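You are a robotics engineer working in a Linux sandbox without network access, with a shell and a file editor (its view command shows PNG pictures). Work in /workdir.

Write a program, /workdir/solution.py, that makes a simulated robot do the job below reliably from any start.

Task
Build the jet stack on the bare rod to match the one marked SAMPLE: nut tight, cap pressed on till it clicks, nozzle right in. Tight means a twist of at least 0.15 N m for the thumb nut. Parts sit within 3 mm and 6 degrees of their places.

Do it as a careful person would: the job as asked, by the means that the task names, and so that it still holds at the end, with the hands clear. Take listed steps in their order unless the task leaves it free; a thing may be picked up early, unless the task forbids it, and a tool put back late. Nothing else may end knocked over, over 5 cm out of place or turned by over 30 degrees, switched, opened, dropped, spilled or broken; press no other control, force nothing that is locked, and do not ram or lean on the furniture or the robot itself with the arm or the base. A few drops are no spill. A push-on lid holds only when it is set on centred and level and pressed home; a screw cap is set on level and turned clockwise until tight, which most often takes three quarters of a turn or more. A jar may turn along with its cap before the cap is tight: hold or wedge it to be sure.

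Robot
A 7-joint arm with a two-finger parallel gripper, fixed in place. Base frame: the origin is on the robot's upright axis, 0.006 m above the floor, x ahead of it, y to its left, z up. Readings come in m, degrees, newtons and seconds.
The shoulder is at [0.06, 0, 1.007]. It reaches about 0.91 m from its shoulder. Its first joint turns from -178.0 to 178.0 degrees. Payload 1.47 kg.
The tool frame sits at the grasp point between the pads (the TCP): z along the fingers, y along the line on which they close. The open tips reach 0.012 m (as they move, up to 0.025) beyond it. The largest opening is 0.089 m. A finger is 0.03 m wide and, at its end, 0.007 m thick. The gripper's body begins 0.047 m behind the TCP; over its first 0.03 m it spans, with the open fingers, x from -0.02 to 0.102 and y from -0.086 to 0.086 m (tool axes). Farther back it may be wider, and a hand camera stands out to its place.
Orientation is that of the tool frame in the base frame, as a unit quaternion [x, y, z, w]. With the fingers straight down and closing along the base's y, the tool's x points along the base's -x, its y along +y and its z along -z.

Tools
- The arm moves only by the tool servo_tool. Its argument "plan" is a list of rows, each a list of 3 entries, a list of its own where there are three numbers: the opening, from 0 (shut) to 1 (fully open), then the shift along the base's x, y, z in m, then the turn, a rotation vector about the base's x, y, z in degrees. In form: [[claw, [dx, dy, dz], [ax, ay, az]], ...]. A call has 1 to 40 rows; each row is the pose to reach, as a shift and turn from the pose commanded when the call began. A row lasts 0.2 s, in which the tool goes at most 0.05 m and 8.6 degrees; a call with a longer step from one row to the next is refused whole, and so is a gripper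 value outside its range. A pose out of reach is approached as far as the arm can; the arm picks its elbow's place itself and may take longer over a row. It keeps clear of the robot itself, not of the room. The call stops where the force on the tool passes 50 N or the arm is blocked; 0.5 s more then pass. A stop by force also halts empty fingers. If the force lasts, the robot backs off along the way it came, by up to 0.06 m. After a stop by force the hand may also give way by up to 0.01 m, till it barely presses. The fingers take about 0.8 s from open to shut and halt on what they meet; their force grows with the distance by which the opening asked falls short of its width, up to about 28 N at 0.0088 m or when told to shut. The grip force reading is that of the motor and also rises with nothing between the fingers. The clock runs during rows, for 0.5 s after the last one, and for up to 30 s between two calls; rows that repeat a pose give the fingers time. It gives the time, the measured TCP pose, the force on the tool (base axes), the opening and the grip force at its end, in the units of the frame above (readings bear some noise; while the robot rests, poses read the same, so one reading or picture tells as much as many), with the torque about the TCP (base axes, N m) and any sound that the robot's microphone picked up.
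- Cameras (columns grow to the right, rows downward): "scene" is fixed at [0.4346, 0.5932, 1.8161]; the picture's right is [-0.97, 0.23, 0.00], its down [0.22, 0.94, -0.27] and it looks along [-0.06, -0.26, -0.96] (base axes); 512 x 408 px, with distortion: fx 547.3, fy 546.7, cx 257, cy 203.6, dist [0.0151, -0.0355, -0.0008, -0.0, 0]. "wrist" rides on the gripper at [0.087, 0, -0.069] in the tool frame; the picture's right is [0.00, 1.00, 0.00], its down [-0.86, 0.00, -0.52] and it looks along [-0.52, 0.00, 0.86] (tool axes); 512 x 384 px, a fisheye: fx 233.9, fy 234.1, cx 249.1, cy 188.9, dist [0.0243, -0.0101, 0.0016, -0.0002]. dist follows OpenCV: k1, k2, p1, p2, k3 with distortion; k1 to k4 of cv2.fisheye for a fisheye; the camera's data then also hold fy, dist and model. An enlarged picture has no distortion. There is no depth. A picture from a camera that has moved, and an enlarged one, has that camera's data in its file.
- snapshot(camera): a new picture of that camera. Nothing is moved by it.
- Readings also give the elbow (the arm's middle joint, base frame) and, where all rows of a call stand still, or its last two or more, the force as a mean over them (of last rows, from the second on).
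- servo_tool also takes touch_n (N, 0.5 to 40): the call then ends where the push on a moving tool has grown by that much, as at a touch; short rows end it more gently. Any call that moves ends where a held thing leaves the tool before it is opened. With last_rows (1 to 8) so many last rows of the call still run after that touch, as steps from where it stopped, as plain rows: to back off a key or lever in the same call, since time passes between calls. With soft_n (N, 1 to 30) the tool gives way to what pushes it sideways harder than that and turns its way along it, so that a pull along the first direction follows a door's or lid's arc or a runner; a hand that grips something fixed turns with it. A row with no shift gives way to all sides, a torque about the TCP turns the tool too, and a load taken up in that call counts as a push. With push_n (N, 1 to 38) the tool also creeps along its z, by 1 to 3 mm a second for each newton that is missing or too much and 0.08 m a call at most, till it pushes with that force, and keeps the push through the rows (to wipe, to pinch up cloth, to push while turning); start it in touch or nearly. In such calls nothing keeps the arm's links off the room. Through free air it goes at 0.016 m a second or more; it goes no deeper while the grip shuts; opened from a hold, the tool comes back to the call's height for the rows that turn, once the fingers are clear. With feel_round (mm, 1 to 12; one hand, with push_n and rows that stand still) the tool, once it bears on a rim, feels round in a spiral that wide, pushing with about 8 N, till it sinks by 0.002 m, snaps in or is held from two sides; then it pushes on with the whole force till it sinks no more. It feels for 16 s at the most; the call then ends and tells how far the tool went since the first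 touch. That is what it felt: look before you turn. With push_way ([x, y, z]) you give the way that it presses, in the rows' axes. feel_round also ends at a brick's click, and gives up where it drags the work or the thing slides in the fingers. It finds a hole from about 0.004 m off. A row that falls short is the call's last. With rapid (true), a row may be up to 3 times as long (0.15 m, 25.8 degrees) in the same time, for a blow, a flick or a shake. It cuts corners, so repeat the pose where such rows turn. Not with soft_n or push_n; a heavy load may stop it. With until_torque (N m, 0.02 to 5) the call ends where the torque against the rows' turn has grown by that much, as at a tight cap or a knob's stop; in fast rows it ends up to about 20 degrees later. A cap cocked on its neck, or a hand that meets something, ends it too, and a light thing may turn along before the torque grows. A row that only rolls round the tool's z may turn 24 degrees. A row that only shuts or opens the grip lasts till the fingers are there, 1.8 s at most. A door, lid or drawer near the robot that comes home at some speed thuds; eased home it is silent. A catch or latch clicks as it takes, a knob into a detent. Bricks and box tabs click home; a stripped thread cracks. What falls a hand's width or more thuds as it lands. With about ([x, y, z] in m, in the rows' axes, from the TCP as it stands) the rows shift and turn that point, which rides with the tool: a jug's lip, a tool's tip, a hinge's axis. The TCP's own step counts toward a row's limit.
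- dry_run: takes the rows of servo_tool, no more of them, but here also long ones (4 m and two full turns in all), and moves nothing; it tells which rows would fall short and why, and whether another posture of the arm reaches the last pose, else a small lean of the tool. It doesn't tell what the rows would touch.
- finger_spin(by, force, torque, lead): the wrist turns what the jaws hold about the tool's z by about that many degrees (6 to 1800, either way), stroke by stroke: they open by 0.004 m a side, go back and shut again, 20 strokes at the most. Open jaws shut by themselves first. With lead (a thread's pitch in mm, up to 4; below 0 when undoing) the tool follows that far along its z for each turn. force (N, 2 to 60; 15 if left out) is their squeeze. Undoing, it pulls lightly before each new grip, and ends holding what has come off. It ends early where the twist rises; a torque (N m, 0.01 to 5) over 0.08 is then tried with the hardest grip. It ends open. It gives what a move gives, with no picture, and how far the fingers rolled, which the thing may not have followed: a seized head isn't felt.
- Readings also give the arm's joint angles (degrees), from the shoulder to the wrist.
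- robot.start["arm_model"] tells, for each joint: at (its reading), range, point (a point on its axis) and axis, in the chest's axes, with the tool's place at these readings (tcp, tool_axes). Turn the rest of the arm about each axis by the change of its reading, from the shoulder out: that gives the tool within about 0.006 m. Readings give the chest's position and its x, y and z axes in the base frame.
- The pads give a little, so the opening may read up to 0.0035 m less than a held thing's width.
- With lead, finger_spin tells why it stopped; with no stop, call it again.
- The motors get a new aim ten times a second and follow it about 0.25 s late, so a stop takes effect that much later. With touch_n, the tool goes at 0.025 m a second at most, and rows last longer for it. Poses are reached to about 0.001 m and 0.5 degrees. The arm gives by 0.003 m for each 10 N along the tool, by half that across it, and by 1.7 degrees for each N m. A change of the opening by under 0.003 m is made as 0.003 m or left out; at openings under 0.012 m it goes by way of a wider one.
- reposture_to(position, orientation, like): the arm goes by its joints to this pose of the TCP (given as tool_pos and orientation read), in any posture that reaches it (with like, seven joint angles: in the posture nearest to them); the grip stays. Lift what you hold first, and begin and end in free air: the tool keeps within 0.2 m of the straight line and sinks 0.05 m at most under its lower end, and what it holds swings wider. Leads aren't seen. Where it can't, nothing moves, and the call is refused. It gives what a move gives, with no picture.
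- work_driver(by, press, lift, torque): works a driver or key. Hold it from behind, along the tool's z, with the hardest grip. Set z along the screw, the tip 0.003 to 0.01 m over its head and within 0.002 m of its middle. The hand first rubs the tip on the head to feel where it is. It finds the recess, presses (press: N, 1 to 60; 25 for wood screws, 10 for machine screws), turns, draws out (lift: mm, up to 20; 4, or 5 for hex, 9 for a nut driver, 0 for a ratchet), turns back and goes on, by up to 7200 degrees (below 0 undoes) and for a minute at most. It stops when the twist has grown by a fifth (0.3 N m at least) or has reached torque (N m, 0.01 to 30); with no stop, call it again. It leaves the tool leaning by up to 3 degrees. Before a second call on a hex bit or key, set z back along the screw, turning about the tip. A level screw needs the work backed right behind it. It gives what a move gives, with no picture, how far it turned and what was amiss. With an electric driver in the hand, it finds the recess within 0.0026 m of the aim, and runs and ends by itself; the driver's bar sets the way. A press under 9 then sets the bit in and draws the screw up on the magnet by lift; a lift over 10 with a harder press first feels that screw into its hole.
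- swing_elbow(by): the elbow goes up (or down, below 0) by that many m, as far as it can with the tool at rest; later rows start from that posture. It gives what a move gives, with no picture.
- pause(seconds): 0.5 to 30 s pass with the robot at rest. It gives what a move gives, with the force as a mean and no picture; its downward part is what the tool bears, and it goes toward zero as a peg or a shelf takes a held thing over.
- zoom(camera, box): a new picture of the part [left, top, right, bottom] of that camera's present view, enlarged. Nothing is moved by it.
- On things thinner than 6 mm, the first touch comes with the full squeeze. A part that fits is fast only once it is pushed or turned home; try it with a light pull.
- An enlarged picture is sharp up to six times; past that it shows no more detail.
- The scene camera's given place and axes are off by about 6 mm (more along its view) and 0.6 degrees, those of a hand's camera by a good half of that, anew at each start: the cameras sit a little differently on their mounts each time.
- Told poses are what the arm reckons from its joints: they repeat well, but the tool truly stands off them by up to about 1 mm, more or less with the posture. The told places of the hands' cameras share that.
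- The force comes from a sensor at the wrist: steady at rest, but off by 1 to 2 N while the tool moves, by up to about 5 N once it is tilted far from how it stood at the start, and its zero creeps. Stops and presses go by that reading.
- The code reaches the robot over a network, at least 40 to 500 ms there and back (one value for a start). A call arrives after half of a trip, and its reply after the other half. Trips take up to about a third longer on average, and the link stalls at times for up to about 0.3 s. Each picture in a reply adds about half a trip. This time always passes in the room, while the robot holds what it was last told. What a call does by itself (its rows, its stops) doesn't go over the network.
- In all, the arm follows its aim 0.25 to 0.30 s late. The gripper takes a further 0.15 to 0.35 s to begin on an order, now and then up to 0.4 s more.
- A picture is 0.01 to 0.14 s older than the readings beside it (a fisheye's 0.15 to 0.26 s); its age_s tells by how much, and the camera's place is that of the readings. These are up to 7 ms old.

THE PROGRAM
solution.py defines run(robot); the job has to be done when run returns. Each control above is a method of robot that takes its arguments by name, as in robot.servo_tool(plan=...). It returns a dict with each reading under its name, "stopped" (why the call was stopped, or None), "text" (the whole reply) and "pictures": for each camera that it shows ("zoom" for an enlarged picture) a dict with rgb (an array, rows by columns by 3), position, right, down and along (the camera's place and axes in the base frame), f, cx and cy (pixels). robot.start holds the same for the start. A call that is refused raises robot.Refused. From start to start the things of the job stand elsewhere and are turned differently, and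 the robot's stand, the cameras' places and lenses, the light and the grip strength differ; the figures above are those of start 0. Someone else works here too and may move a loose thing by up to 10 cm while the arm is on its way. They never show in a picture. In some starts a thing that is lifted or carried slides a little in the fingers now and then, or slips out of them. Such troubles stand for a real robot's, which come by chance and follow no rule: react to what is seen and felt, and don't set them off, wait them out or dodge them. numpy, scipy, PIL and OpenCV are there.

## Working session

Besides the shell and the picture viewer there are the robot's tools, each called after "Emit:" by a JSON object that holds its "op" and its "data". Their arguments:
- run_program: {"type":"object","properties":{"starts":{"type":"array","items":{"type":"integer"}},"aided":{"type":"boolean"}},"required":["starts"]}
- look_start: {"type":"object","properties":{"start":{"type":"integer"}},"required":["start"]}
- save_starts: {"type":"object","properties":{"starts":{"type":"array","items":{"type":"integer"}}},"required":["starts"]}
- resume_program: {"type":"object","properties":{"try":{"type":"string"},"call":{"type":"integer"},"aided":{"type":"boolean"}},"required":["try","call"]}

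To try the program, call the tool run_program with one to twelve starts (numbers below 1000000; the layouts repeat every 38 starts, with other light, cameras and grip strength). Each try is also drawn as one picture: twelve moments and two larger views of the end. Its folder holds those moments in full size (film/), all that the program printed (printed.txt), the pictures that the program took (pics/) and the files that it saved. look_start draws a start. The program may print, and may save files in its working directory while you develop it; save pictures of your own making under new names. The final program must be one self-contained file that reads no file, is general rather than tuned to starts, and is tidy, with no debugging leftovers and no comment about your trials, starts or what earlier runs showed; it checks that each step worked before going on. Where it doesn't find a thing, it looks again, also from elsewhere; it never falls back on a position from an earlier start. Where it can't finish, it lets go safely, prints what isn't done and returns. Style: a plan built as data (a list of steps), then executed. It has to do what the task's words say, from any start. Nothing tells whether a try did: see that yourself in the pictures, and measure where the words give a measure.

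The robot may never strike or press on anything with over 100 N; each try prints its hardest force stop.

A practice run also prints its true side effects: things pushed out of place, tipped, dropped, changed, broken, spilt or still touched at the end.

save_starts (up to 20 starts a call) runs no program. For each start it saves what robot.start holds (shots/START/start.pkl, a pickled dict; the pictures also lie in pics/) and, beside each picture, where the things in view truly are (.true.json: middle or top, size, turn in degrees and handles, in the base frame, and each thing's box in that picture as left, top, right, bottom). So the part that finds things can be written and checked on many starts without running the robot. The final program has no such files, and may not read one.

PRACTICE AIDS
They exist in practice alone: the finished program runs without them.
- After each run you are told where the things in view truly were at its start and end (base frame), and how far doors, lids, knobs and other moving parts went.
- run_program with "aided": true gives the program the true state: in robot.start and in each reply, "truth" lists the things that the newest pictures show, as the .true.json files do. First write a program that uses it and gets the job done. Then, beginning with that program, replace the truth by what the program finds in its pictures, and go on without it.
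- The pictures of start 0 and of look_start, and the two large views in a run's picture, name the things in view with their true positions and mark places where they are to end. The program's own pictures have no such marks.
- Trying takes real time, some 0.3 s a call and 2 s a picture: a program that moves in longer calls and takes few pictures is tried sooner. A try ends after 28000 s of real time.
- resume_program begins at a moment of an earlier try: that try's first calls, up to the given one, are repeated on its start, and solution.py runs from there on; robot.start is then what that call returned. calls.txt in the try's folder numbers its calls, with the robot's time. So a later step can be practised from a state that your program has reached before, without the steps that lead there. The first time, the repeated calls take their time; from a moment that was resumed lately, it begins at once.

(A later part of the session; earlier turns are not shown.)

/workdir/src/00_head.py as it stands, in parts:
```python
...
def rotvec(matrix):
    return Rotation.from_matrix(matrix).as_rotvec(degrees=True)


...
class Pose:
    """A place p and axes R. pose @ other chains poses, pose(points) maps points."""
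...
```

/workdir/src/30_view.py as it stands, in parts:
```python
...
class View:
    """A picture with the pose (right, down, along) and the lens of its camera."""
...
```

```bash
cd /workdir && cat src/40_model.py src/50_arm.py; cat dev/geo.py dev/mont.py dev/f1.py
```

```text
# ---------------------------------------------------------------- the robot and the room

FULL_OPENING = 0.0888


def hand_axes(yaw, tilt):
    """Fingers down and the camera looking toward yaw; tilt leans the hand over to its camera."""
    return turn(Z, yaw) @ turn(Y, 180 - tilt)


def finger_reach(width):
    """How far the tips stand beyond the TCP; they draw back as the jaws open."""
    return np.interp(width / MM, (0, 15, 23, 36, 49, 63, 76, 89), (24.5, 25.2, 25.1, 24.3, 22.9, 20.3, 16.8, 12)) * MM


def loft(sections, gap):
    """Points on the skin round rectangles (z, x from, x to, y from, y to)."""
    points = []
    for a, b in zip(np.array(sections, float), np.array(sections[1:], float)):
        for level, (z, x0, x1, y0, y1) in enumerate(np.linspace(a, b, int(np.abs(b - a).max() / gap) + 2)):
            x, y = np.meshgrid(np.linspace(x0, x1, int((x1 - x0) / gap) + 2),
                               np.linspace(y0, y1, int((y1 - y0) / gap) + 2))
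            skin = np.ones(x.shape, bool)
            skin[1:-1, 1:-1] = not points
            if level or not points:
                points.append(np.c_[x[skin], y[skin], np.full(skin.sum(), z)])
    return np.vstack(points) * MM


HAND_BODY = np.vstack([
    loft([(-47, -20, 20, -50, 50), (-60, -22, 22, -56, 56), (-150, -37, 37, -54, 54), (-180, -37, 37, -52, 52)], 12),
    loft([(-83, -55, -30, -16, 16), (-120, -55, -30, -16, 16)], 9),
    loft([(-62, 96, 100, -13, 13), (-75, 75, 107, -13, 13), (-85, 68, 112, -13, 13),
          (-98, 52, 91, -13, 13), (-128, 30, 45, -7, 7)], 8)])


def hand_points(width):
    """The hand's skin in the tool frame."""
    tip, pad = finger_reach(width) / MM, width / 2 / MM
    knuckle = 57 + 0.7 * pad
    finger = loft([(tip, -13, 13, pad, pad + 7), (tip - 2, -15, 15, pad, pad + 7), (tip - 36, -15, 15, pad, pad + 11),
                   (tip - 43, -13, 13, pad, pad + 18), (tip - 70, -8, 8, pad + 10, knuckle),
                   (tip - 85, -8, 8, pad + 10, knuckle)], 8)
    return np.vstack([finger, finger * (1, -1, 1), HAND_BODY])


def behind_hand(tool, width, eye, points):
    """Which points the fingers or the palm hide from the hand camera."""
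    tip, pad = finger_reach(width) / MM, width / 2 / MM
    finger = [((-16, pad + 1, -50), (16, pad + 12, tip + 1)), ((-14, pad + 1, -70), (14, 90, tip - 40))]
    boxes = finger + [((a[0], -b[1], a[2]), (b[0], -a[1], b[2])) for a, b in finger] + [((-22, -58, -150), (22, 58, -45))]
    eye = tool.inv(eye)
    rays = tool.inv(points) - eye + 1e-12
    hidden = np.zeros(rays.shape[:-1], bool)
    for low, high in np.array(boxes) * MM:
        a, b = (low - eye) / rays, (high - eye) / rays
        hidden |= np.maximum(np.minimum(a, b).max(-1), 0) < np.minimum(np.maximum(a, b).min(-1), 1)
    return hidden


class Chain:
    """The arm's kinematics, for many postures at once."""

    def __init__(self, start):
        model, chest = start["arm_model"], Pose(start["chest position"], np.transpose(start["chest axes"]))
        self.at, self.range = np.array(model["at"]), np.array(model["range"])
        self.points, self.axes = chest(model["point"]), unit(model["axis"]) @ chest.R.T
        self.tool = chest @ Pose(model["tcp"], np.transpose(model["tool_axes"]))
        self.shoulder = self.points[0]

    def forward(self, joints):
        """The tool's places and axes, and the places and axes of the joints."""
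        joints = np.atleast_2d(joints)
        R, p = np.tile(np.eye(3), (len(joints), 1, 1)), np.zeros((len(joints), 3))
        places, axes = [], []
        for point, axis, by in zip(self.points, self.axes, np.radians(joints - self.at).T):
            places.append(R @ point + p)
            axes.append(R @ axis)
            R = R @ Rotation.from_rotvec(np.outer(by, axis)).as_matrix()
            p = places[-1] - R @ point
        return R @ self.tool.p + p, R @ self.tool.R, np.stack(places, 1), np.stack(axes, 1)

    def poses(self, joints):
        return [Pose(p, R) for p, R in zip(*self.forward(joints)[:2])]

    def solve(self, poses, like=None):
        """Elbow-up joints for each pose (from like on, if given), and how awkward they are:
        about 0 for an easy posture, infinite where there is none."""
        goal_p, goal_R = np.array([pose.p for pose in poses]), np.array([pose.R for pose in poses])
        joints = self.first_guess(goal_p, goal_R) if like is None else np.zeros((len(poses), 7)) + like
        joints[:, 0] += joints[:, 2] * np.cos(np.radians(joints[:, 1]))
        joints[:, 2] = 0
        free = [0, 1, 3, 4, 5, 6]
        for _ in range(30):
            p, R, places, axes = self.forward(joints)
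            miss = np.c_[goal_p - p, 0.3 * Rotation.from_matrix(goal_R @ R.transpose(0, 2, 1)).as_rotvec()]
            slopes = np.dstack([np.cross(axes, p[:, None] - places), 0.3 * axes])[:, free]
            if np.abs(miss).max() < 1e-4:
                break
            step = np.degrees(np.linalg.solve(slopes @ slopes.transpose(0, 2, 1) + 1e-4 * np.eye(6),
                                              slopes @ miss[..., None]))[..., 0]
            joints[:, free] += step / np.maximum(np.abs(step).max(1, keepdims=True) / 25, 1)
        if like is None:
            joints = (joints + 180) % 360 - 180
        spare = np.minimum(joints - self.range[:, 0], self.range[:, 1] - joints).min(1)
        agility = np.linalg.svd(slopes, compute_uv=False)[:, -1]
        folded = joints[:, 3] - 140
        strain = np.clip(1 - spare / 25, 0, 1) + np.clip(1 - agility / 0.09, 0, 1) * 2 + np.clip(folded / 15, 0, 2)
        possible = (np.abs(miss).max(1) < 3e-4) & (spare > 5) & (agility > 0.015) & (folded < 25)
        return joints, np.where(possible & (joints[:, 3] > 28), strain, np.inf)

    def first_guess(self, places, axes):
        wrist = places - 0.25 * axes[:, :, 2] - self.shoulder
        out = np.hypot(wrist[:, 0], wrist[:, 1]) - 0.06
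        bend = np.degrees(np.arccos(np.minimum(np.hypot(out, wrist[:, 2]) / 0.65, 0.97)))
        joints = np.zeros((len(places), 7))
        joints[:, 0] = heading(wrist.T)
        joints[:, 1] = 80 - heading((out, wrist[:, 2])) - 1.1 * bend
        joints[:, 3] = 23 + 2 * bend
        joint_axes = self.forward(joints)[3]
        forearm, hinge = joint_axes[:, 4], joint_axes[:, 5]
        along, aside, under = ((axes[:, :, 2] * v).sum(1) for v in (forearm, hinge, np.cross(hinge, forearm)))
        side = np.where(under < -np.abs(aside), -1, 1)
        joints[:, 4] = heading((under * side, aside * side))
        joints[:, 5] = heading((along, np.hypot(under, aside) * side))
        roll = self.forward(joints)[1].transpose(0, 2, 1) @ axes
        joints[:, 6] = heading((roll[:, 0, 0], roll[:, 1, 0]))
        return joints


def middle(part, pose):
    return pose(Z * part.height / 2)


class Room:
    """What stands on the bench, as upright posts (x, y, top, radius), with the wall behind."""

    def __init__(self, chain, stand, sample, front, wall):
        self.chain, self.stand, self.sample = chain, stand, sample
        self.front, self.wall = front, wall
        self.loose, self.built = {}, []

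    @property
    def level(self):
        return self.stand.p[2]

    @property
    def back(self):
        return self.stand.R[:, 1]

    def posts(self, without=(), own_stand=True):
        posts = [self.stand_posts(self.sample, PARTS, sign=True)]
        if own_stand:
            posts.append(self.stand_posts(self.stand, self.built))
        for part, pose in self.loose.items():
            if part not in without:
                rise = np.sqrt(1.0001 - pose.axis[2] ** 2) * part.radius
                spots = pose(np.outer((0.15, 0.5, 0.85) if part is NOZZLE else (0, 1), Z * part.height))
                posts.append([(*(spot + Z * rise), part.radius) for spot in spots])
        return np.vstack(posts)

    @staticmethod
    def stand_posts(stand, parts, sign=False):
        posts = [(0, 0, ROD_TOP / MM, 3), (0, 0, 36, 22), (0, 0, 30, 33), (41, 0, 29, 13), (0, 0, 6, 54)]
        posts += [(x, y, 9, 22) for x in (-36, 36) for y in (-32, 32)]
        posts += [(0, 0, (p.seat + p.height) / MM, p.radius / MM) for p in parts if p is not NOZZLE]
        posts += [(x, 0, 26, 10) for x in (56, 68) if NOZZLE in parts]
        posts += [(x, -25, 41, 6) for x in range(-152, -54, 6) if sign]
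        posts = np.array(posts) * MM
        return np.c_[stand(posts[:, :3]), posts[:, 3]]

    @staticmethod
    def gap_to_posts(points, posts, within=0.04):
        """The least distance between points and posts, up to within."""
        points = points[points[:, 2] < posts[:, 2].max() + within]
        if len(points):
            outside = np.maximum(points.min(0) - posts[:, :3], (posts[:, :3] - points.max(0)) * (1, 1, 0))
            posts = posts[(outside - np.outer(posts[:, 3], (1, 1, 0))).max(1) < within]
        for x, y, top, radius in posts:
            low = points[points[:, 2] < top + within]
            if len(low):
                aside, above = np.hypot(low[:, 0] - x, low[:, 1] - y) - radius, low[:, 2] - top
                within = min(within, np.hypot(np.maximum(aside, 0), np.maximum(above, 0)).min())
        return within

    def gap_to_wall(self, points):
        return self.wall - ((points - self.stand.p) @ self.back).max()

    def hand_gap(self, points, posts):
        return min(self.gap_to_wall(points), self.gap_to_posts(points, posts))

    def arm_gaps(self, joints, posts):
        """For each posture, the room round the wrist and the forearm."""
        p, R, places, axes = self.chain.forward(joints)
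        spine = [p - R[:, :, 2] * back for back in (0.2, 0.25)]
        spine += [places[:, 5] + axes[:, 5] * aside for aside in (-0.06, 0, 0.06)]
        spine += [places[:, 5] - axes[:, 4] * back for back in (0.08, 0.16, 0.24)]
        return np.array([min(self.gap_to_wall(s), self.gap_to_posts(s, posts, 0.1), s[:, 2].min() - self.level) - 0.055
                         for s in np.stack(spine, 1)])


# ---------------------------------------------------------------- moving

class Slipped(Trouble):
    """The held part has left the fingers."""


class Arm:
    """Moves the tool and keeps track of its pose, which the readings give only roughly."""

    def __init__(self, robot):
        self.robot, self.reading = robot, robot.start
        self.chain = Chain(robot.start)
        self.pose = self.read_pose()
        self.opening = robot.start["width"]

    @property
    def joints(self):
        return np.array(self.reading["joint angles"])

    @property
    def width(self):
        return self.reading["width"]

    @property
    def force(self):
        return np.array(self.reading["wrist_force"])

    def read_pose(self):
        return Pose(self.reading["tool_pos"], Rotation.from_quat(self.reading["orientation"]).as_matrix())

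    def call(self, control, **arguments):
        try:
            self.reading = getattr(self.robot, control)(**arguments)
        except self.robot.Refused as refusal:
            raise Trouble(f"{control} was refused: {refusal}") from None
        return self.reading["stopped"]

    def rows(self, poses):
        claw = float(np.clip(self.opening / FULL_OPENING, 0, 1))
        return [[claw, (pose.p - self.pose.p).tolist(), rotvec(pose.R @ self.pose.R.T).tolist()] for pose in poses]

    def line(self, target, speed, start=None):
        """Poses, one a row, on the straight way to target."""
        start = start or self.pose
        twist = np.r_[target.p - start.p, np.radians(rotvec(target.R @ start.R.T))]
        count = int(max(np.linalg.norm(twist[:3]) / (0.2 * speed), np.linalg.norm(twist[3:]) / 0.14)) + 1
        return [start.nudged(twist * (row + 1) / count) for row in range(count)]

    def follow(self, poses, **options):
        """Runs through poses. Tells whether a touch ended the move early."""
        while poses:
            turned = [np.linalg.norm(rotvec(pose.R @ self.pose.R.T)) > 160 for pose in poses[:40]]
            count = turned.index(True) if any(turned) else len(turned)
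            start, goal = self.pose, poses[count - 1]
            stopped = self.call("servo_tool", plan=self.rows(poses[:count]), **options)
            poses, self.pose = poses[count:], self.read_pose()
            if stopped and "as much as was asked" in stopped:
                way = unit(goal.p - start.p)
                self.pose = Pose(start.p + way * (way @ (self.pose.p - start.p)), goal.R)
                return True
            if stopped:
                raise Trouble(stopped)
            if "soft_n" not in options and "push_n" not in options:
                if np.linalg.norm(self.pose.p - goal.p) > 6 * MM or np.linalg.norm(rotvec(self.pose.R @ goal.R.T)) > 3:
                    raise Trouble("the arm fell short")
                self.pose = goal
        return False

    def glide(self, target, speed=0.1, **options):
        return self.follow(self.line(target, speed), **options)

    def set_opening(self, opening):
        self.opening = min(opening, FULL_OPENING)
        self.call("servo_tool", plan=self.rows([self.pose]))

    def square_elbow(self):
        """Brings an elbow that has wandered off back over the arm; the tool stays."""
        if abs(self.joints[2]) > 14:
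            joints, strain = self.chain.solve([self.pose], self.joints)
            if np.isfinite(strain[0]):
                self.call("reposture_to", position=self.pose.p.tolist(), like=joints[0].tolist(),
                          orientation=Rotation.from_matrix(self.pose.R).as_quat().tolist())

    def sweep(self, a, b, step=0.04):
        """Postures on the way from joints a to joints b, the hand moving by step at most."""
        p, R = self.chain.forward(np.linspace(a, b, 13))[:2]
        turns = Rotation.from_matrix(R[1:] @ R[:-1].transpose(0, 2, 1)).magnitude()
        count = 12 * max(np.linalg.norm(np.diff(p, axis=0), axis=1).max() / step, turns.max() / 0.13)
        return np.linspace(a, b, int(max(count, np.abs(b - a).max() / 10)) + 2)[1:]

    def route(self, room, goal, skin):
        """The postures through which the arm gets to the joints goal without touching anything."""
        posts = room.posts()
        nodes = [self.joints, goal]
        ends = self.chain.poses(nodes)
        for joints, end in zip(nodes[:2], ends):
            inward = unit(flat(self.chain.shoulder - end.p))
            detours = [end + (Z * max(room.level + height - end.p[2], 0.02) + shift) for height in (0.14, 0.29)
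                       for shift in (0 * X, -0.06 * room.back, -0.14 * room.back, 0.1 * inward, 0.2 * inward)]
            found, strain = self.chain.solve(detours, joints)
            nodes += list(found[np.isfinite(strain)])
            hubs = [Pose(room.stand((x, -0.06, 0.29)), hand_axes(heading(room.back) + 180, 0)) for x in (-0.2, 0, 0.2)]
            found, strain = self.chain.solve(hubs)
            nodes += [np.r_[hub[:6], joints[6]] for hub in found[np.isfinite(strain)]]
        end_gaps = [room.hand_gap(end(skin), posts) for end in ends]

        def is_clear(a, b):
            postures = self.sweep(a, b, 0.015)
            for pose in self.chain.poses(postures):
                points = pose(skin)
                need = min(0.022, *(0.6 * gap + 0.2 * np.linalg.norm(pose.p - end.p) for gap, end in zip(end_gaps, ends)))
                if min(room.hand_gap(points, posts), points[:, 2].min() - room.level) < need:
                    return False
            return room.arm_gaps(postures, posts).min() > 0.005

        nodes = np.array(nodes)
        places = self.chain.forward(nodes)[0]
        costs = (0.1 + np.linalg.norm(places[:, None] - places, axis=2)
                 + np.linalg.norm(nodes[:, None] - nodes, axis=2) / 400)
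        cleared = set()
        while True:
            previous = dijkstra(costs, indices=1, return_predecessors=True)[1]
            if previous[0] < 0:
                return None
            path = [0]
            while path[-1] != 1:
                path.append(previous[path[-1]])
            for a, b in zip(path, path[1:]):
                if (a, b) not in cleared and not is_clear(nodes[a], nodes[b]):
                    costs[a, b] = costs[b, a] = 0
                    break
                cleared.add((a, b))
            else:
                return nodes[path]

    def travel(self, room, target, joints, load=np.empty((0, 3))):
        """Goes round everything to target. Tells whether there was a way."""
        path = self.route(room, joints, np.vstack([hand_points(max(self.width, self.opening)), load]))
        if path is None:
            return False
        poses = [self.pose]
        for pose in self.chain.poses(np.vstack([self.sweep(a, b) for a, b in zip(path, path[1:])]))[:-1] + [target]:
            poses += self.line(pose, 0.24, poses[-1])
        self.follow(poses[1:] + [target])
        return True

import pickle,glob,sys
for f in ('00_head','10_shape','20_parts','30_view','35_find','40_model','50_arm'): exec(open(f'/workdir/src/{f}.py').read())
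np.set_printoptions(precision=2,suppress=True,linewidth=170)
CORR=Pose().nudged(np.array([-1.24,.55,5.44,.12,1.31,-.33])*1e-3)
try: CORR=Pose().nudged(np.load('/workdir/dev/corr0.npy'))
except Exception: pass
def V(r,n): return View(pickle.load(open(glob.glob(f'/workdir/runs/{r:03d}_*/{n}.pkl')[0],'rb')),CORR)
def draw(v,shape,pose,gap=None,k=1):
    P,_=shape.edges(pose.inv(v.pose.p),gap or 9*v.pixel_size(pose.p)); im=cv2.resize(v.rgb[:,:,::-1].astype(np.uint8),None,fx=k,fy=k,interpolation=cv2.INTER_CUBIC)
    for u in (v.project(pose(P))+.5)*k-.5: cv2.circle(im,tuple(np.round(np.clip(u,-99,9999)*16).astype(int)),10,(0,255,0),-1,cv2.LINE_AA,4)
    return im[::-1,::-1].copy()
def sheet(ims,cols,name='a',S=None):
    if S: ims=[cv2.resize(i,(S,int(S*ims[0].shape[0]/ims[0].shape[1])),interpolation=cv2.INTER_AREA) for i in ims]
    ims=ims+[ims[0]*0]*(-len(ims)%cols); cv2.imwrite(f'/workdir/view/{name}.png',np.vstack([np.hstack(ims[i:i+cols]) for i in range(0,len(ims),cols)]))
def geofit(views,build,x0,free=None,blurs=(8,6,4,3,2,1.5,1,1,.8),handeye=False,jit=0.08):
    """build(x)->(shape,pose); x in mm. Each view may shift a little."""
    x=np.array(x0,float); free=list(range(len(x))) if free is None else free; nv=len(views); sh=np.zeros((nv,3)); he=np.r_[CORR.p,np.radians(rotvec(CORR.R))]*1e3
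    def cam(i,sh,he): return (views[i].told@Pose().nudged(he*1e-3))+sh*1e-3
    for b in blurs:
        s,p=build(x); alt=[]
        for j in free:
            y=x.copy(); y[j]+=1e-4; alt.append(build(y))
        Js=[];rs=[];sup=[]
        for i,v in enumerate(views):
            v.pose=cam(i,sh[i],he)
            try: t=Trace(v,s,p,int(3*b))
            except Trouble: continue
            gap=max(5*v.pixel_size(p.p),.6*MM); eye=p.inv(v.pose.p)
            allp=lambda s:np.vstack([bd.edges(eye,gap)[0] for bd in s.bodies])
            A=allp(s); D={tuple(a):k for k,a in enumerate(A)}; idx=[D[tuple(a)] for a in t.points]
            J=np.zeros((len(idx),len(free)+3*nv+6))
            for k,(s2,p2) in enumerate(alt):
                A2=allp(s2); A2=A2 if len(A2)==len(A) else A
                J[:,k]=((v.project(p2(A2[idx]))-t.pixels)*t.normals).sum(1)/1e-4
            for k in range(3): J[:,len(free)+3*i+k]=t.across(p,cam(i,sh[i]+np.eye(3)[k]*1e-3,he))/1e-3
            if handeye:
                for k in range(6): J[:,-6+k]=t.across(p,cam(i,sh[i],he+np.eye(6)[k]*1e-3))/1e-3
            r,w=t.nearest(np.zeros(len(idx)),b); sup.append(w.sum()/t.length.sum()); w=np.sqrt(w)/b/3
            Js.append(J*w[:,None]); rs.append(r*w)
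        pr=np.r_[[0.01 if j<3 else (b>2.5)*20+.5 for j in free],np.ones(3*nv)/jit,np.ones(6)*.1]
        d=np.linalg.lstsq(np.vstack(Js+[np.diag(pr)]),np.r_[np.concatenate(rs),np.zeros(len(free)),-sh.ravel()/jit,np.zeros(6)],rcond=None)[0]
        x[free]+=d[:len(free)]; sh+=d[len(free):-6].reshape(-1,3); he+=d[-6:]
    for i,v in enumerate(views): v.pose=cam(i,sh[i],he)
    return x,sh,he,np.array(sup)
import sys,cv2,numpy as np,os
out,cols=sys.argv[1],int(sys.argv[2]); fs=sys.argv[3:]
S=int(os.environ.get('S',0))
ims=[cv2.imread(f) for f in fs]
if os.environ.get("F"): ims=[i[::-1,::-1].copy() for i in ims]
if S: ims=[cv2.resize(i,None,fx=S/max(i.shape),fy=S/max(i.shape),interpolation=cv2.INTER_AREA if S<max(i.shape) else cv2.INTER_CUBIC) for i in ims]
h=max(i.shape[0] for i in ims); w=max(i.shape[1] for i in ims)
rows=(len(ims)+cols-1)//cols
M=np.zeros((rows*h,cols*w,3),np.uint8)
for k,(i,f) in enumerate(zip(ims,fs)):
    y,x=k//cols*h,k%cols*w; M[y:y+i.shape[0],x:x+i.shape[1]]=i; cv2.putText(M,os.path.basename(f)[:-4],(x+4,y+14),0,0.45,(0,255,255),1)
cv2.imwrite('/workdir/view/'+out+'.png',M)
exec(open('/workdir/dev/geo.py').read())
LAY=pickle.load(open('/workdir/dev/layouts.pkl','rb'))
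for s in range(38):
    d=pickle.load(open(f'/workdir/shots/{s}/start.pkl','rb')); o=[]
    for cam in ('scene','wrist'):
        try:
            a,b=spot_stands(View(d['pictures'][cam]),.74); o.append((a[:2].round(3),'d %.3f h %.0f'%(apart(a,b),heading(b-a)),'off %.3f'%np.linalg.norm(a[:2]-LAY[s]['B'])))
        except Trouble as e: o.append(str(e))
    print(s,*o)
```

View /workdir/start0/pics/000_scene.png

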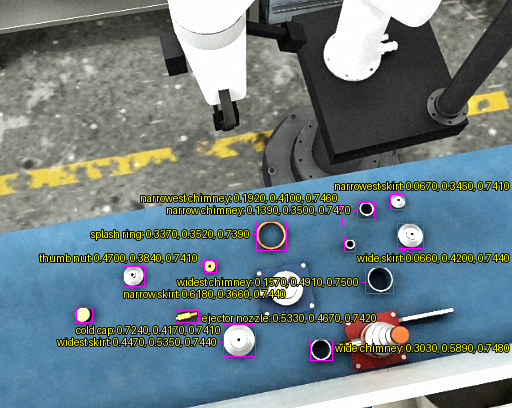

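```bash
cd /workdir && ls runs/008_start0 runs/008_start0/pics | head -120; cat solution.py | head -150; cat shots/0/pics/*scene*.true.json | head -60
```

```text
runs/008_start0:
calls.txt
film
film.png
pics
printed.txt
solution.py
w_narrow_chimney0.pkl
w_narrow_chimney0.png
w_narrow_chimney1.pkl
w_narrow_chimney1.png
w_narrow_chimney2.pkl
w_narrow_chimney2.png
w_narrowest_chimney0.pkl
w_narrowest_chimney0.png
w_narrowest_chimney1.pkl
w_narrowest_chimney1.png
w_narrowest_chimney2.pkl
w_narrowest_chimney2.png
w_narrowest_skirt0.pkl
w_narrowest_skirt0.png
w_narrowest_skirt1.pkl
w_narrowest_skirt1.png
w_narrowest_skirt2.pkl
w_narrowest_skirt2.png
w_port0.pkl
w_port0.png
w_port1.pkl
w_port1.png
w_port2.pkl
w_port2.png
w_port20.pkl
w_port20.png
w_port21.pkl
w_port21.png
w_port22.pkl
w_port22.png
w_sample.pkl
w_sample.png
w_splash_ring0.pkl
w_splash_ring0.png
w_splash_ring1.pkl
w_splash_ring1.png
w_splash_ring2.pkl
w_splash_ring2.png
w_thumb_nut0.pkl
w_thumb_nut0.png
w_thumb_nut1.pkl
w_thumb_nut1.png
w_thumb_nut2.pkl
w_thumb_nut2.png
w_wide_chimney0.pkl
w_wide_chimney0.png
w_wide_chimney1.pkl
w_wide_chimney1.png
w_wide_chimney2.pkl
w_wide_chimney2.png
w_wide_skirt0.pkl
w_wide_skirt0.png
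w_wide_skirt1.pkl
w_wide_skirt1.png
w_wide_skirt2.pkl
w_wide_skirt2.png
w_widest_chimney0.pkl
w_widest_chimney0.png
w_widest_chimney1.pkl
w_widest_chimney1.png
w_widest_chimney2.pkl
w_widest_chimney2.png
w_widest_skirt0.pkl
w_widest_skirt0.png
w_widest_skirt1.pkl
w_widest_skirt1.png
w_widest_skirt2.pkl
w_widest_skirt2.png
z_narrow_chimney0.pkl
z_narrow_chimney0.png
z_narrow_chimney1.pkl
z_narrow_chimney1.png
z_narrow_chimney2.pkl
z_narrow_chimney2.png
z_narrowest_chimney0.pkl
z_narrowest_chimney0.png
z_narrowest_chimney1.pkl
z_narrowest_chimney1.png
z_narrowest_chimney2.pkl
z_narrowest_chimney2.png
z_narrowest_skirt0.pkl
z_narrowest_skirt0.png
z_narrowest_skirt1.pkl
z_narrowest_skirt1.png
z_narrowest_skirt2.pkl
z_narrowest_skirt2.png
z_port0.pkl
z_port0.png
z_port1.pkl
z_port1.png
z_port2.pkl
z_port2.png
z_port20.pkl
z_port20.png
z_port21.pkl
z_port21.png
z_port22.pkl
z_port22.png
z_sample0.pkl
z_sample0.png
z_sample1.pkl
z_sample1.png
z_sample2.pkl
z_sample2.png
z_sample3.pkl
z_sample3.png
z_splash_ring0.pkl
z_splash_ring0.png
z_splash_ring1.pkl
z_splash_ring1.png
z_splash_ring2.pkl
z_splash_ring2.png
z_thumb_nut0.pkl
import numpy as np, cv2, pickle
from scipy.spatial.transform import Rotation as Rot
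def unit(v):
    v=np.asarray(v,float); return v/np.linalg.norm(v)
def project(c,P):
    P=np.asarray(P,float)-c['position']
    x,y,z=P@c['right'],P@c['down'],P@c['along']
    m=c.get('model'); d=c.get('dist')
    if m=='fisheye':
        r=np.hypot(x,y)+1e-12; th=np.arctan2(r,z); t2=th*th
        s=th*(1+t2*(d[0]+t2*(d[1]+t2*(d[2]+t2*d[3]))))/r; a,b=x*s,y*s
    else:
        a,b=x/z,y/z
        if m=='radial':
            r2=a*a+b*b; k=1+r2*(d[0]+r2*(d[1]+r2*d[4]))
            a,b=a*k+2*d[2]*a*b+d[3]*(r2+2*a*a), b*k+d[2]*(r2+2*b*b)+2*d[3]*a*b
    return np.stack([c['cx']+c['f']*a,c['cy']+c.get('fy',c['f'])*b],-1)
def ray(c,uv):
    uv=np.asarray(uv,float).reshape(-1,1,2)
    K=np.array([[c['f'],0,c['cx']],[0,c.get('fy',c['f']),c['cy']],[0,0,1.]])
    m=c.get('model')
    if m=='fisheye': n=cv2.fisheye.undistortPoints(uv,K,np.asarray(c['dist'],float))
    else: n=cv2.undistortPoints(uv,K,np.asarray(c['dist'],float) if m=='radial' else None)
    n=n.reshape(-1,2)
    return n[:,:1]*c['right']+n[:,1:]*c['down']+c['along']
def onplane(c,uv,z):
    r=ray(c,uv); return c['position']+r*((z-c['position'][2])/r[:,2:])
def down(yaw,pitch=0):
    # yaw: heading (deg) in which the camera looks (tool -x); pitch>0 tips the fingers that way
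    return Rot.from_euler('z',yaw,degrees=True)*Rot.from_euler('y',-pitch,degrees=True)*Rot.from_quat([0,1,0,0])
class Arm:
    def __init__(s,robot):
        s.r=robot; s.last=robot.start; s.claw=1.0; s.n=0
    @property
    def p(s): return np.array(s.last['tool_pos'])
    @property
    def R(s): return Rot.from_quat(s.last['orientation'])
    def servo(s,plan,**k):
        s.last=s.r.servo_tool(plan=plan,**k); return s.last
    def rows(s,p,R=None,step=0.04,turn=8):
        d=np.asarray(p)-s.p; w=np.zeros(3) if R is None else (R*s.R.inv()).as_rotvec(degrees=True)
        n=max(1,int(np.ceil(max(np.linalg.norm(d)/step,np.linalg.norm(w)/turn))))
        return [[s.claw,(d*i/n).tolist(),(w*i/n).tolist()] for i in range(1,n+1)]
    def go(s,p,R=None,step=0.04,turn=8,**k):
        r=s.servo(s.rows(p,R,step,turn),**k)
        print('go',np.round(p,4),'err mm',np.round((s.p-p)*1e3,2),'deg',None if R is None else np.round((s.R*R.inv()).as_rotvec(degrees=True),2),'F',r['wrist_force'],'M',r['moment'],'w',r['width'],r['finger_force'],r['stopped'],'t',r['t'])
        return r
    def grip(s,c):
        s.claw=c; r=s.servo([[c,[0,0,0],[0,0,0]]]); print('grip',c,r['width'],r['finger_force'],r['wrist_force'],r['stopped']); return r
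    def save(s,name,pic):
        pic=dict(pic); pic['tool_pos']=s.p; pic['tool_q']=s.R.as_quat(); pic['width']=s.last['width']
        pickle.dump(pic,open(f'{name}.pkl','wb')); cv2.imwrite(f'{name}.png',pic['rgb'][:,:,::-1])
    def snap(s,cam,name):
        r=s.r.snapshot(camera=cam); pic=r['pictures'][cam]; s.save(name,pic); return pic
    def zoom(s,cam,c,P,half,name):
        u,v=project(c,P); H,W=c['rgb'].shape[:2]; u=np.clip(u,half,W-half); v=np.clip(v,half,H-half)
        r=s.r.zoom(camera=cam,box=[int(u-half),int(v-half),int(u+half),int(v+half)]); pic=r['pictures']['zoom']; s.save(name,pic); return pic
    def camto(s,target,yaw,elev,dist):
        R=down(yaw,58.8-elev)
        along=R.apply([-0.518,0,0.855])
        return s.go(np.asarray(target)-along*dist-R.apply([0.087,0,-0.069]),R)
class Kin:
    def __init__(s,start):
        m=start['arm_model']; C=np.array(start['chest axes']).T; o=np.array(start['chest position'])
        s.at=np.array(m['at']); s.lim=np.array(m['range']); s.pt=np.array(m['point'])@C.T+o
        s.ax=np.array([unit(a) for a in np.array(m['axis'])@C.T]); s.tcp=C@m['tcp']+o; s.R0=C@np.array(m['tool_axes']).T
    def fk(s,q):
        Rs=Rot.from_rotvec(s.ax*np.radians(np.asarray(q)-s.at)[:,None]).as_matrix()
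        R=np.eye(3); t=np.zeros(3); P=[];A=[]
        for i in range(7):
            P.append(R@s.pt[i]+t); A.append(R@s.ax[i]); t=t+R@(s.pt[i]-Rs[i]@s.pt[i]); R=R@Rs[i]
        return R@s.tcp+t,R@s.R0,np.array(P),np.array(A)
    def ik(s,p,R):
        R=R.as_matrix(); w=p-R[:,2]*0.25
        q=np.array([np.degrees(np.arctan2(w[1],w[0]-0.06)),15,0,100,0,65,0.])
        R1=s.fk(q)[1]; q[6]=np.degrees(np.arctan2(R1[:,1]@R[:,0],R1[:,0]@R[:,0])); fr=[0,1,3,4,5,6]
        for it in range(40):
            p1,R1,P,A=s.fk(q); e=np.r_[p-p1,0.3*Rot.from_matrix(R@R1.T).as_rotvec()]
            if np.abs(e).max()<1e-4: break
            J=np.c_[np.cross(A,p1-P),0.3*A].T[:,fr]
            d=np.degrees(np.linalg.solve(J.T@J+1e-4*np.eye(6),J.T@e)); q[fr]+=d*min(1,25/np.abs(d).max())
        else: return None
        q=(q+180)%360-180
        return q
def rep(a,p,R):
    if not hasattr(a,'k'): a.k=Kin(a.r.start)
    p=np.array(p,float); q=a.k.ik(p,R)
    if q is None or (q<a.k.lim[:,0]+2).any() or (q>a.k.lim[:,1]-2).any(): print('no ik',q); return False
    try: a.last=a.r.reposture_to(position=p.tolist(),orientation=R.as_quat().tolist(),like=q.tolist())
    except a.r.Refused as e: print('refused',e,q.round()); return False
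    0 and print('rep',q.round(1),a.last['joint angles'],a.last['t'],np.round((a.p-p)*1e3,2),'fk',np.round((a.k.fk(a.last['joint angles'])[0]-a.p)*1e3,1),a.last['stopped']); return True
def run(robot):
    a=Arm(robot); T={t['name']:np.array(t['centre']) for t in robot.start['truth']}
    z=0.734; B=np.array([0.3371,0.4596,z])
    rep(a,[0.4,0.3,1.05],down(86))
    T['port']=B+[0.04,0,0.022]; T['port2']=T['port']
    Y={'splash ring':100,'widest chimney':110,'widest skirt':120,'wide chimney':150,'wide skirt':130,'narrow chimney':130,'narrow skirt':86,'narrowest chimney':110,'narrowest skirt':140,'ejector nozzle':110,'thumb nut':86,'cold cap':70,'port':150,'port2':90}
    def cp(P,yaw,tilt,elev,d):
        R=down(yaw,tilt); e,y=np.radians([elev,yaw])
        return P+d*np.array([-np.cos(e)*np.cos(y),-np.cos(e)*np.sin(y),np.sin(e)])-R.apply([.087,0,-.069]),R
    for n,yaw in Y.items():
        V=[(0,75,0.2),(15,45,0.19),(33,22,0.19)] if 'port' not in n else [(20,45,0.25),(35,35,0.19),(35,20,0.19)]
        p,R=cp(T[n],yaw,*V[0])
        if not rep(a,[*p[:2],1.0],R): continue
        for i,v in enumerate(V):
            a.servo(a.rows(*cp(T[n],yaw,*v)))
            if a.last['stopped']: print(n,a.last['stopped'])
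            nm=n.replace(' ','_')+str(i)
            c=a.snap('wrist','w_'+nm); a.zoom('wrist',c,T[n],48,'z_'+nm)
        a.servo(a.rows([*a.p[:2],1.0]))
    S=np.array([0.19,0.60,z])
    p,R=cp(S+[0,0,.1],100,45,5,0.22); rep(a,[*p[:2],1.0],R); a.servo(a.rows(p,R))
    c=a.snap('wrist','w_sample')
    for i,h in enumerate((0.04,0.10,0.16)): a.zoom('wrist',c,S+[0,0,h],50,f'z_sample{i}')
    a.zoom('wrist',c,S+[0,0,.1],115,f'z_sample3')
{"time_s": 0.0, "things": [{"name": "splash ring", "centre": [0.337, 0.352, 0.739], "size": [0.059, 0.059, 0.01], "yaw": 84.0, "tilt": 0, "foot_top_z": [0.734, 0.744], "box": [256, 221, 286, 250]}, {"name": "widest chimney", "centre": [0.157, 0.491, 0.75], "size": [0.048, 0.048, 0.032], "yaw": -150.0, "tilt": 0, "foot_top_z": [0.734, 0.766], "box": [365, 267, 393, 293]}, {"name": "widest skirt", "centre": [0.447, 0.535, 0.744], "size": [0.059, 0.059, 0.02], "yaw": -155.0, "tilt": 0, "foot_top_z": [0.734, 0.754], "box": [223, 324, 255, 356]}, {"name": "wide chimney", "centre": [0.303, 0.589, 0.748], "size": [0.038, 0.038, 0.028], "yaw": -175.0, "tilt": 0, "foot_top_z": [0.734, 0.762], "box": [310, 339, 332, 360]}, {"name": "wide skirt", "centre": [0.066, 0.42, 0.744], "size": [0.049, 0.049, 0.02], "yaw": -11.0, "tilt": 0, "foot_top_z": [0.734, 0.754], "box": [397, 223, 423, 248]}, {"name": "narrow chimney", "centre": [0.139, 0.35, 0.747], "size": [0.028, 0.028, 0.026], "yaw": -159.0, "tilt": 0, "foot_top_z": [0.734, 0.76], "box": [357, 202, 374, 219]}, {"name": "narrow skirt", "centre": [0.618, 0.366, 0.744], "size": [0.039, 0.039, 0.02], "yaw": -126.0, "tilt": 0, "foot_top_z": [0.734, 0.754], "box": [123, 266, 144, 286]}, {"name": "narrowest chimney", "centre": [0.192, 0.41, 0.746], "size": [0.019, 0.019, 0.024], "yaw": 67.0, "tilt": 0, "foot_top_z":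 [0.734, 0.758], "box": [344, 239, 355, 251]}, {"name": "narrowest skirt", "centre": [0.067, 0.345, 0.741], "size": [0.03, 0.03, 0.014], "yaw": 87.0, "tilt": 0, "foot_top_z": [0.734, 0.748], "box": [390, 194, 405, 209]}, {"name": "ejector nozzle", "centre": [0.533, 0.467, 0.742], "size": [0.016, 0.018, 0.042], "yaw": 0.0, "tilt": 90, "foot_top_z": [0.734, 0.75], "box": [175, 310, 198, 322]}, {"name": "thumb nut", "centre": [0.47, 0.384, 0.741], "size": [0.022, 0.022, 0.013], "yaw": 54.0, "tilt": 0, "foot_top_z": [0.734, 0.747], "box": [204, 260, 216, 272]}, {"name": "cold cap", "centre": [0.724, 0.417, 0.741], "size": [0.028, 0.028, 0.014], "yaw": -17.0, "tilt": 0, "foot_top_z": [0.734, 0.748], "box": [76, 307, 92, 322]}]}
```

```bash
cd /workdir/runs/008_start0 && F=1 S=340 python /workdir/dev/mont.py a 4 z_sample3.png z_sample2.png z_sample0.png z_port1.png z_widest_skirt1.png z_widest_chimney1.png z_splash_ring1.png z_thumb_nut1.png z_narrowest_skirt0.png z_narrowest_chimney0.png w_wide_skirt0.png w_wide_skirt2.png
```

```text
(no output)
```

View /workdir/view/a.png

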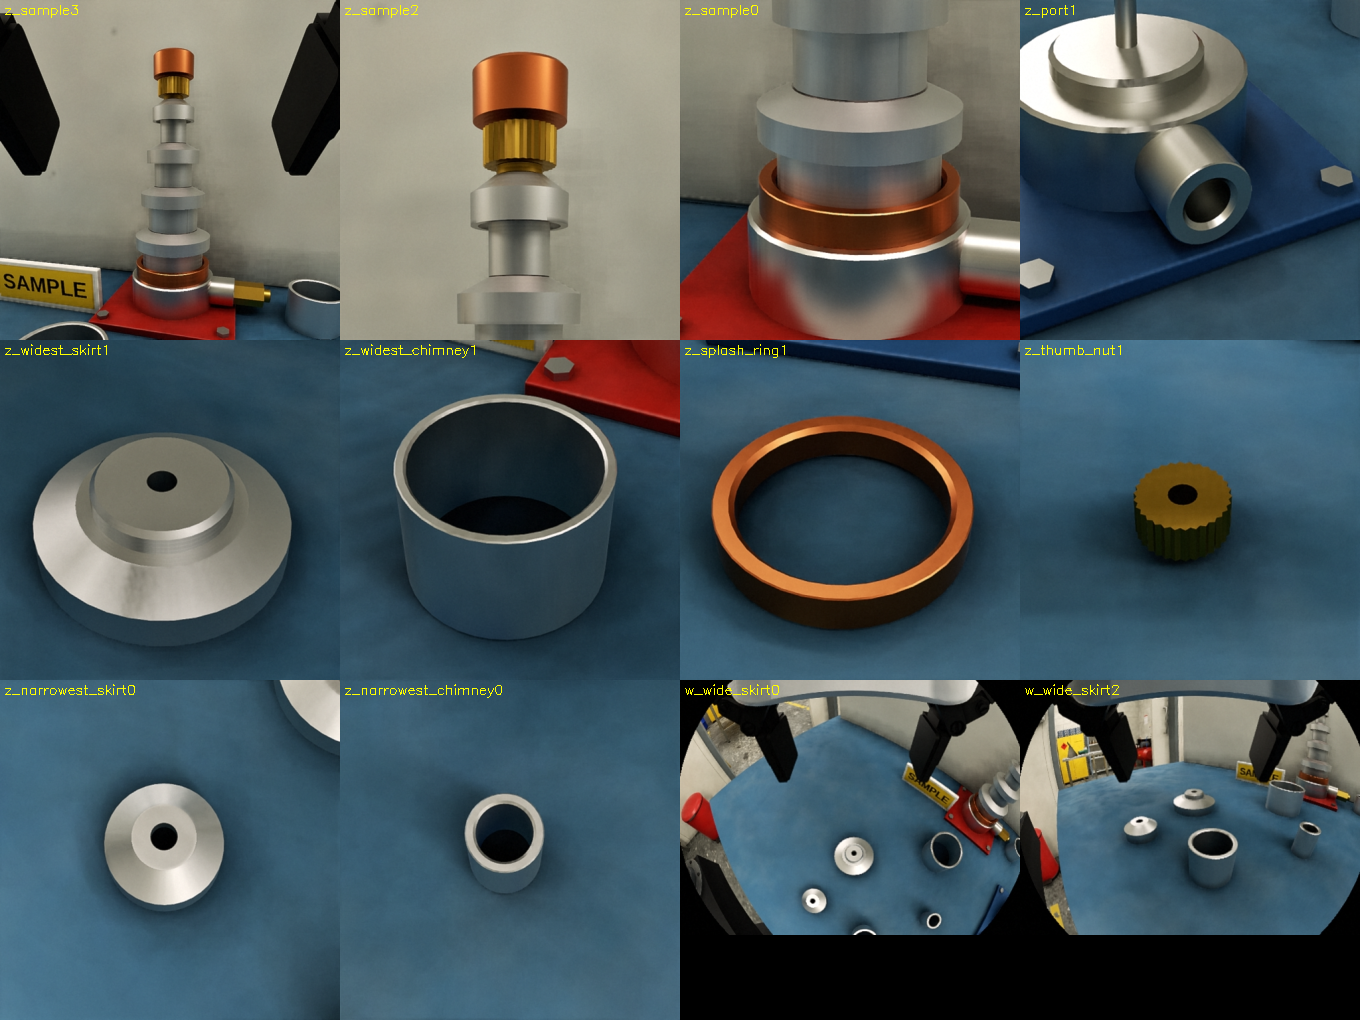

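```bash
cd /workdir && ls runs/008_start0/pics | head -8; ls runs/008_start0/pics | wc -l; cat runs/008_start0/pics/$(ls runs/008_start0/pics | grep json | sed -n 4p); head -5 runs/008_start0/calls.txt | cut -c1-300; df -h /workdir | tail -1; du -sh runs; free -g | head -2
cat > /tmp/t.py <<'E'
exec(open('/workdir/dev/geo.py').read())
for s in range(0,38,3):
    d=pickle.load(open(f'/workdir/shots/{s}/start.pkl','rb'))
    t=Pose(d['tool_pos'],Rotation.from_quat(d['orientation']).as_matrix()); v=View(d['pictures']['wrist']); m=t.inv@v.told
    print(s,t.p*1e3,m.p*1e3,rotvec(m.R),v.focal,v.centre,np.round(d['joint angles']))
print(d.keys(), d['pictures']['wrist'].keys()); print(d['arm_model']['range'])
E
python /tmp/t.py
```

```text
000_scene.json
000_scene.png
000_wrist.json
000_wrist.png
005_wrist.json
005_wrist.png
006_zoom.json
006_zoom.png
146
{"position": [0.3468, 0.3012, 0.9331], "right": [-0.9841, -0.1779, 0.0024], "down": [-0.151, 0.8419, 0.518], "along": [-0.0941, 0.5094, -0.8554], "f": 1118.2, "cx": 256.4, "cy": 602.3, "age_s": 0.237}1 6.4 s reposture_to
2 7.8 s reposture_to
3 9.5 s servo_tool
4 9.9 s snapshot
5 10.5 s zoom
/dev/vda        252G  1.8G   80G   3% /
321M	runs
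               total        used        free      shared  buff/cache   available
Mem:               3           0           3           0           0           3
0 [ 393.8  243.6 1175.9] [ 86.9  -0.1 -69.5] [-24.44 -24.47  87.52] [233.9 234.1] [249.1 188.9] [  38.   -9.   -2.   92.   -0.   97. -144.]
3 [ 150.4  384.5 1161.8] [ 86.5    0.06 -69.7 ] [-24.45 -24.24  87.63] [233.9 234.1] [249.1 188.9] [  76.  -13.    0.   99.    0.   95. -103.]
6 [ 115.7  414.9 1121.3] [ 86.7    0.07 -69.5 ] [-24.44 -24.46  87.56] [233.9 234.1] [249.1 188.9] [ 82. -11.   0. 103.   0.  88. -98.]
9 [ 351.4 -118.6 1182. ] [ 86.6   0.2 -69.6] [-24.36 -24.38  87.59] [233.9 234.1] [249.1 188.9] [-86. -39.  36. 105.  23. 107. 130.]
12 [ 235.9  317.8 1167.3] [ 86.4   0.2 -69.9] [-24.27 -24.35  87.62] [233.9 234.1] [249.1 188.9] [  60.  -19.    1.  103.    0.   96. -119.]
15 [ 398.3  340.  1113.8] [ 86.6   -0.03 -69.7 ] [-24.37 -24.46  87.56] [233.9 234.1] [249.1 188.9] [  44.    1.    1.   92.    0.   87. -135.]
18 [  85.6  395.2 1191.7] [ 86.4   0.1 -69.4] [-24.42 -24.36  87.7 ] [233.9 234.1] [249.1 188.9] [ 85. -11.   1.  92.   0. 100. -94.]
21 [ 421.1   36.6 1134.3] [ 86.6    0.27 -69.5 ] [-24.41 -24.4   87.54] [233.9 234.1] [249.1 188.9] [  63.  -30.  -40.  109.  -19.   95. -155.]
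24 [ 347.4  211.2 1142.8] [ 86.5    0.07 -69.4 ] [-24.4  -24.43  87.64] [233.9 234.1] [249.1 188.9] [  54.  -22.  -13.  109.   -5.   92. -139.]
27 [ -90.5  454.1 1149.6] [ 86.54   0.21 -69.53] [-24.35 -24.35  87.66] [233.9 234.1] [249.1 188.9] [107.   2.   1.  84.   0.  93. -72.]
30 [ 275.4  388.9 1153.7] [ 86.76   0.44 -69.57] [-24.38 -24.41  87.63] [233.9 234.1] [249.1 188.9] [  60.   -4.    2.   91.    0.   93. -119.]
33 [ 211.9  374.1 1122.3] [ 86.7    0.03 -69.7 ] [-24.49 -24.31  87.59] [233.9 234.1] [249.1 188.9] [  65.  -14.    3.  106.    1.   88. -113.]
36 [ 391.7    0.1 1123.7] [ 86.66   0.3  -69.87] [-24.39 -24.45  87.46] [233.9 234.1] [249.1 188.9] [-79. -51.  44. 114.  34. 105. 142.]
dict_keys(['stopped', 'text', 't', 'tool_pos', 'orientation', 'wrist_force', 'moment', 'width', 'finger_force', 'joint angles', 'elbow', 'chest position', 'chest axes', 'pictures', 'arm_model']) dict_keys(['position', 'right', 'down', 'along', 'f', 'cx', 'cy', 'fy', 'dist', 'model', 'age_s', 'rgb'])
[[-175.0, 175.0], [-116.0, 118.0], [-175.0, 175.0], [-3.0, 181.0], [-175.0, 175.0], [-95.0, 178.0], [-175.0, 175.0]]
```

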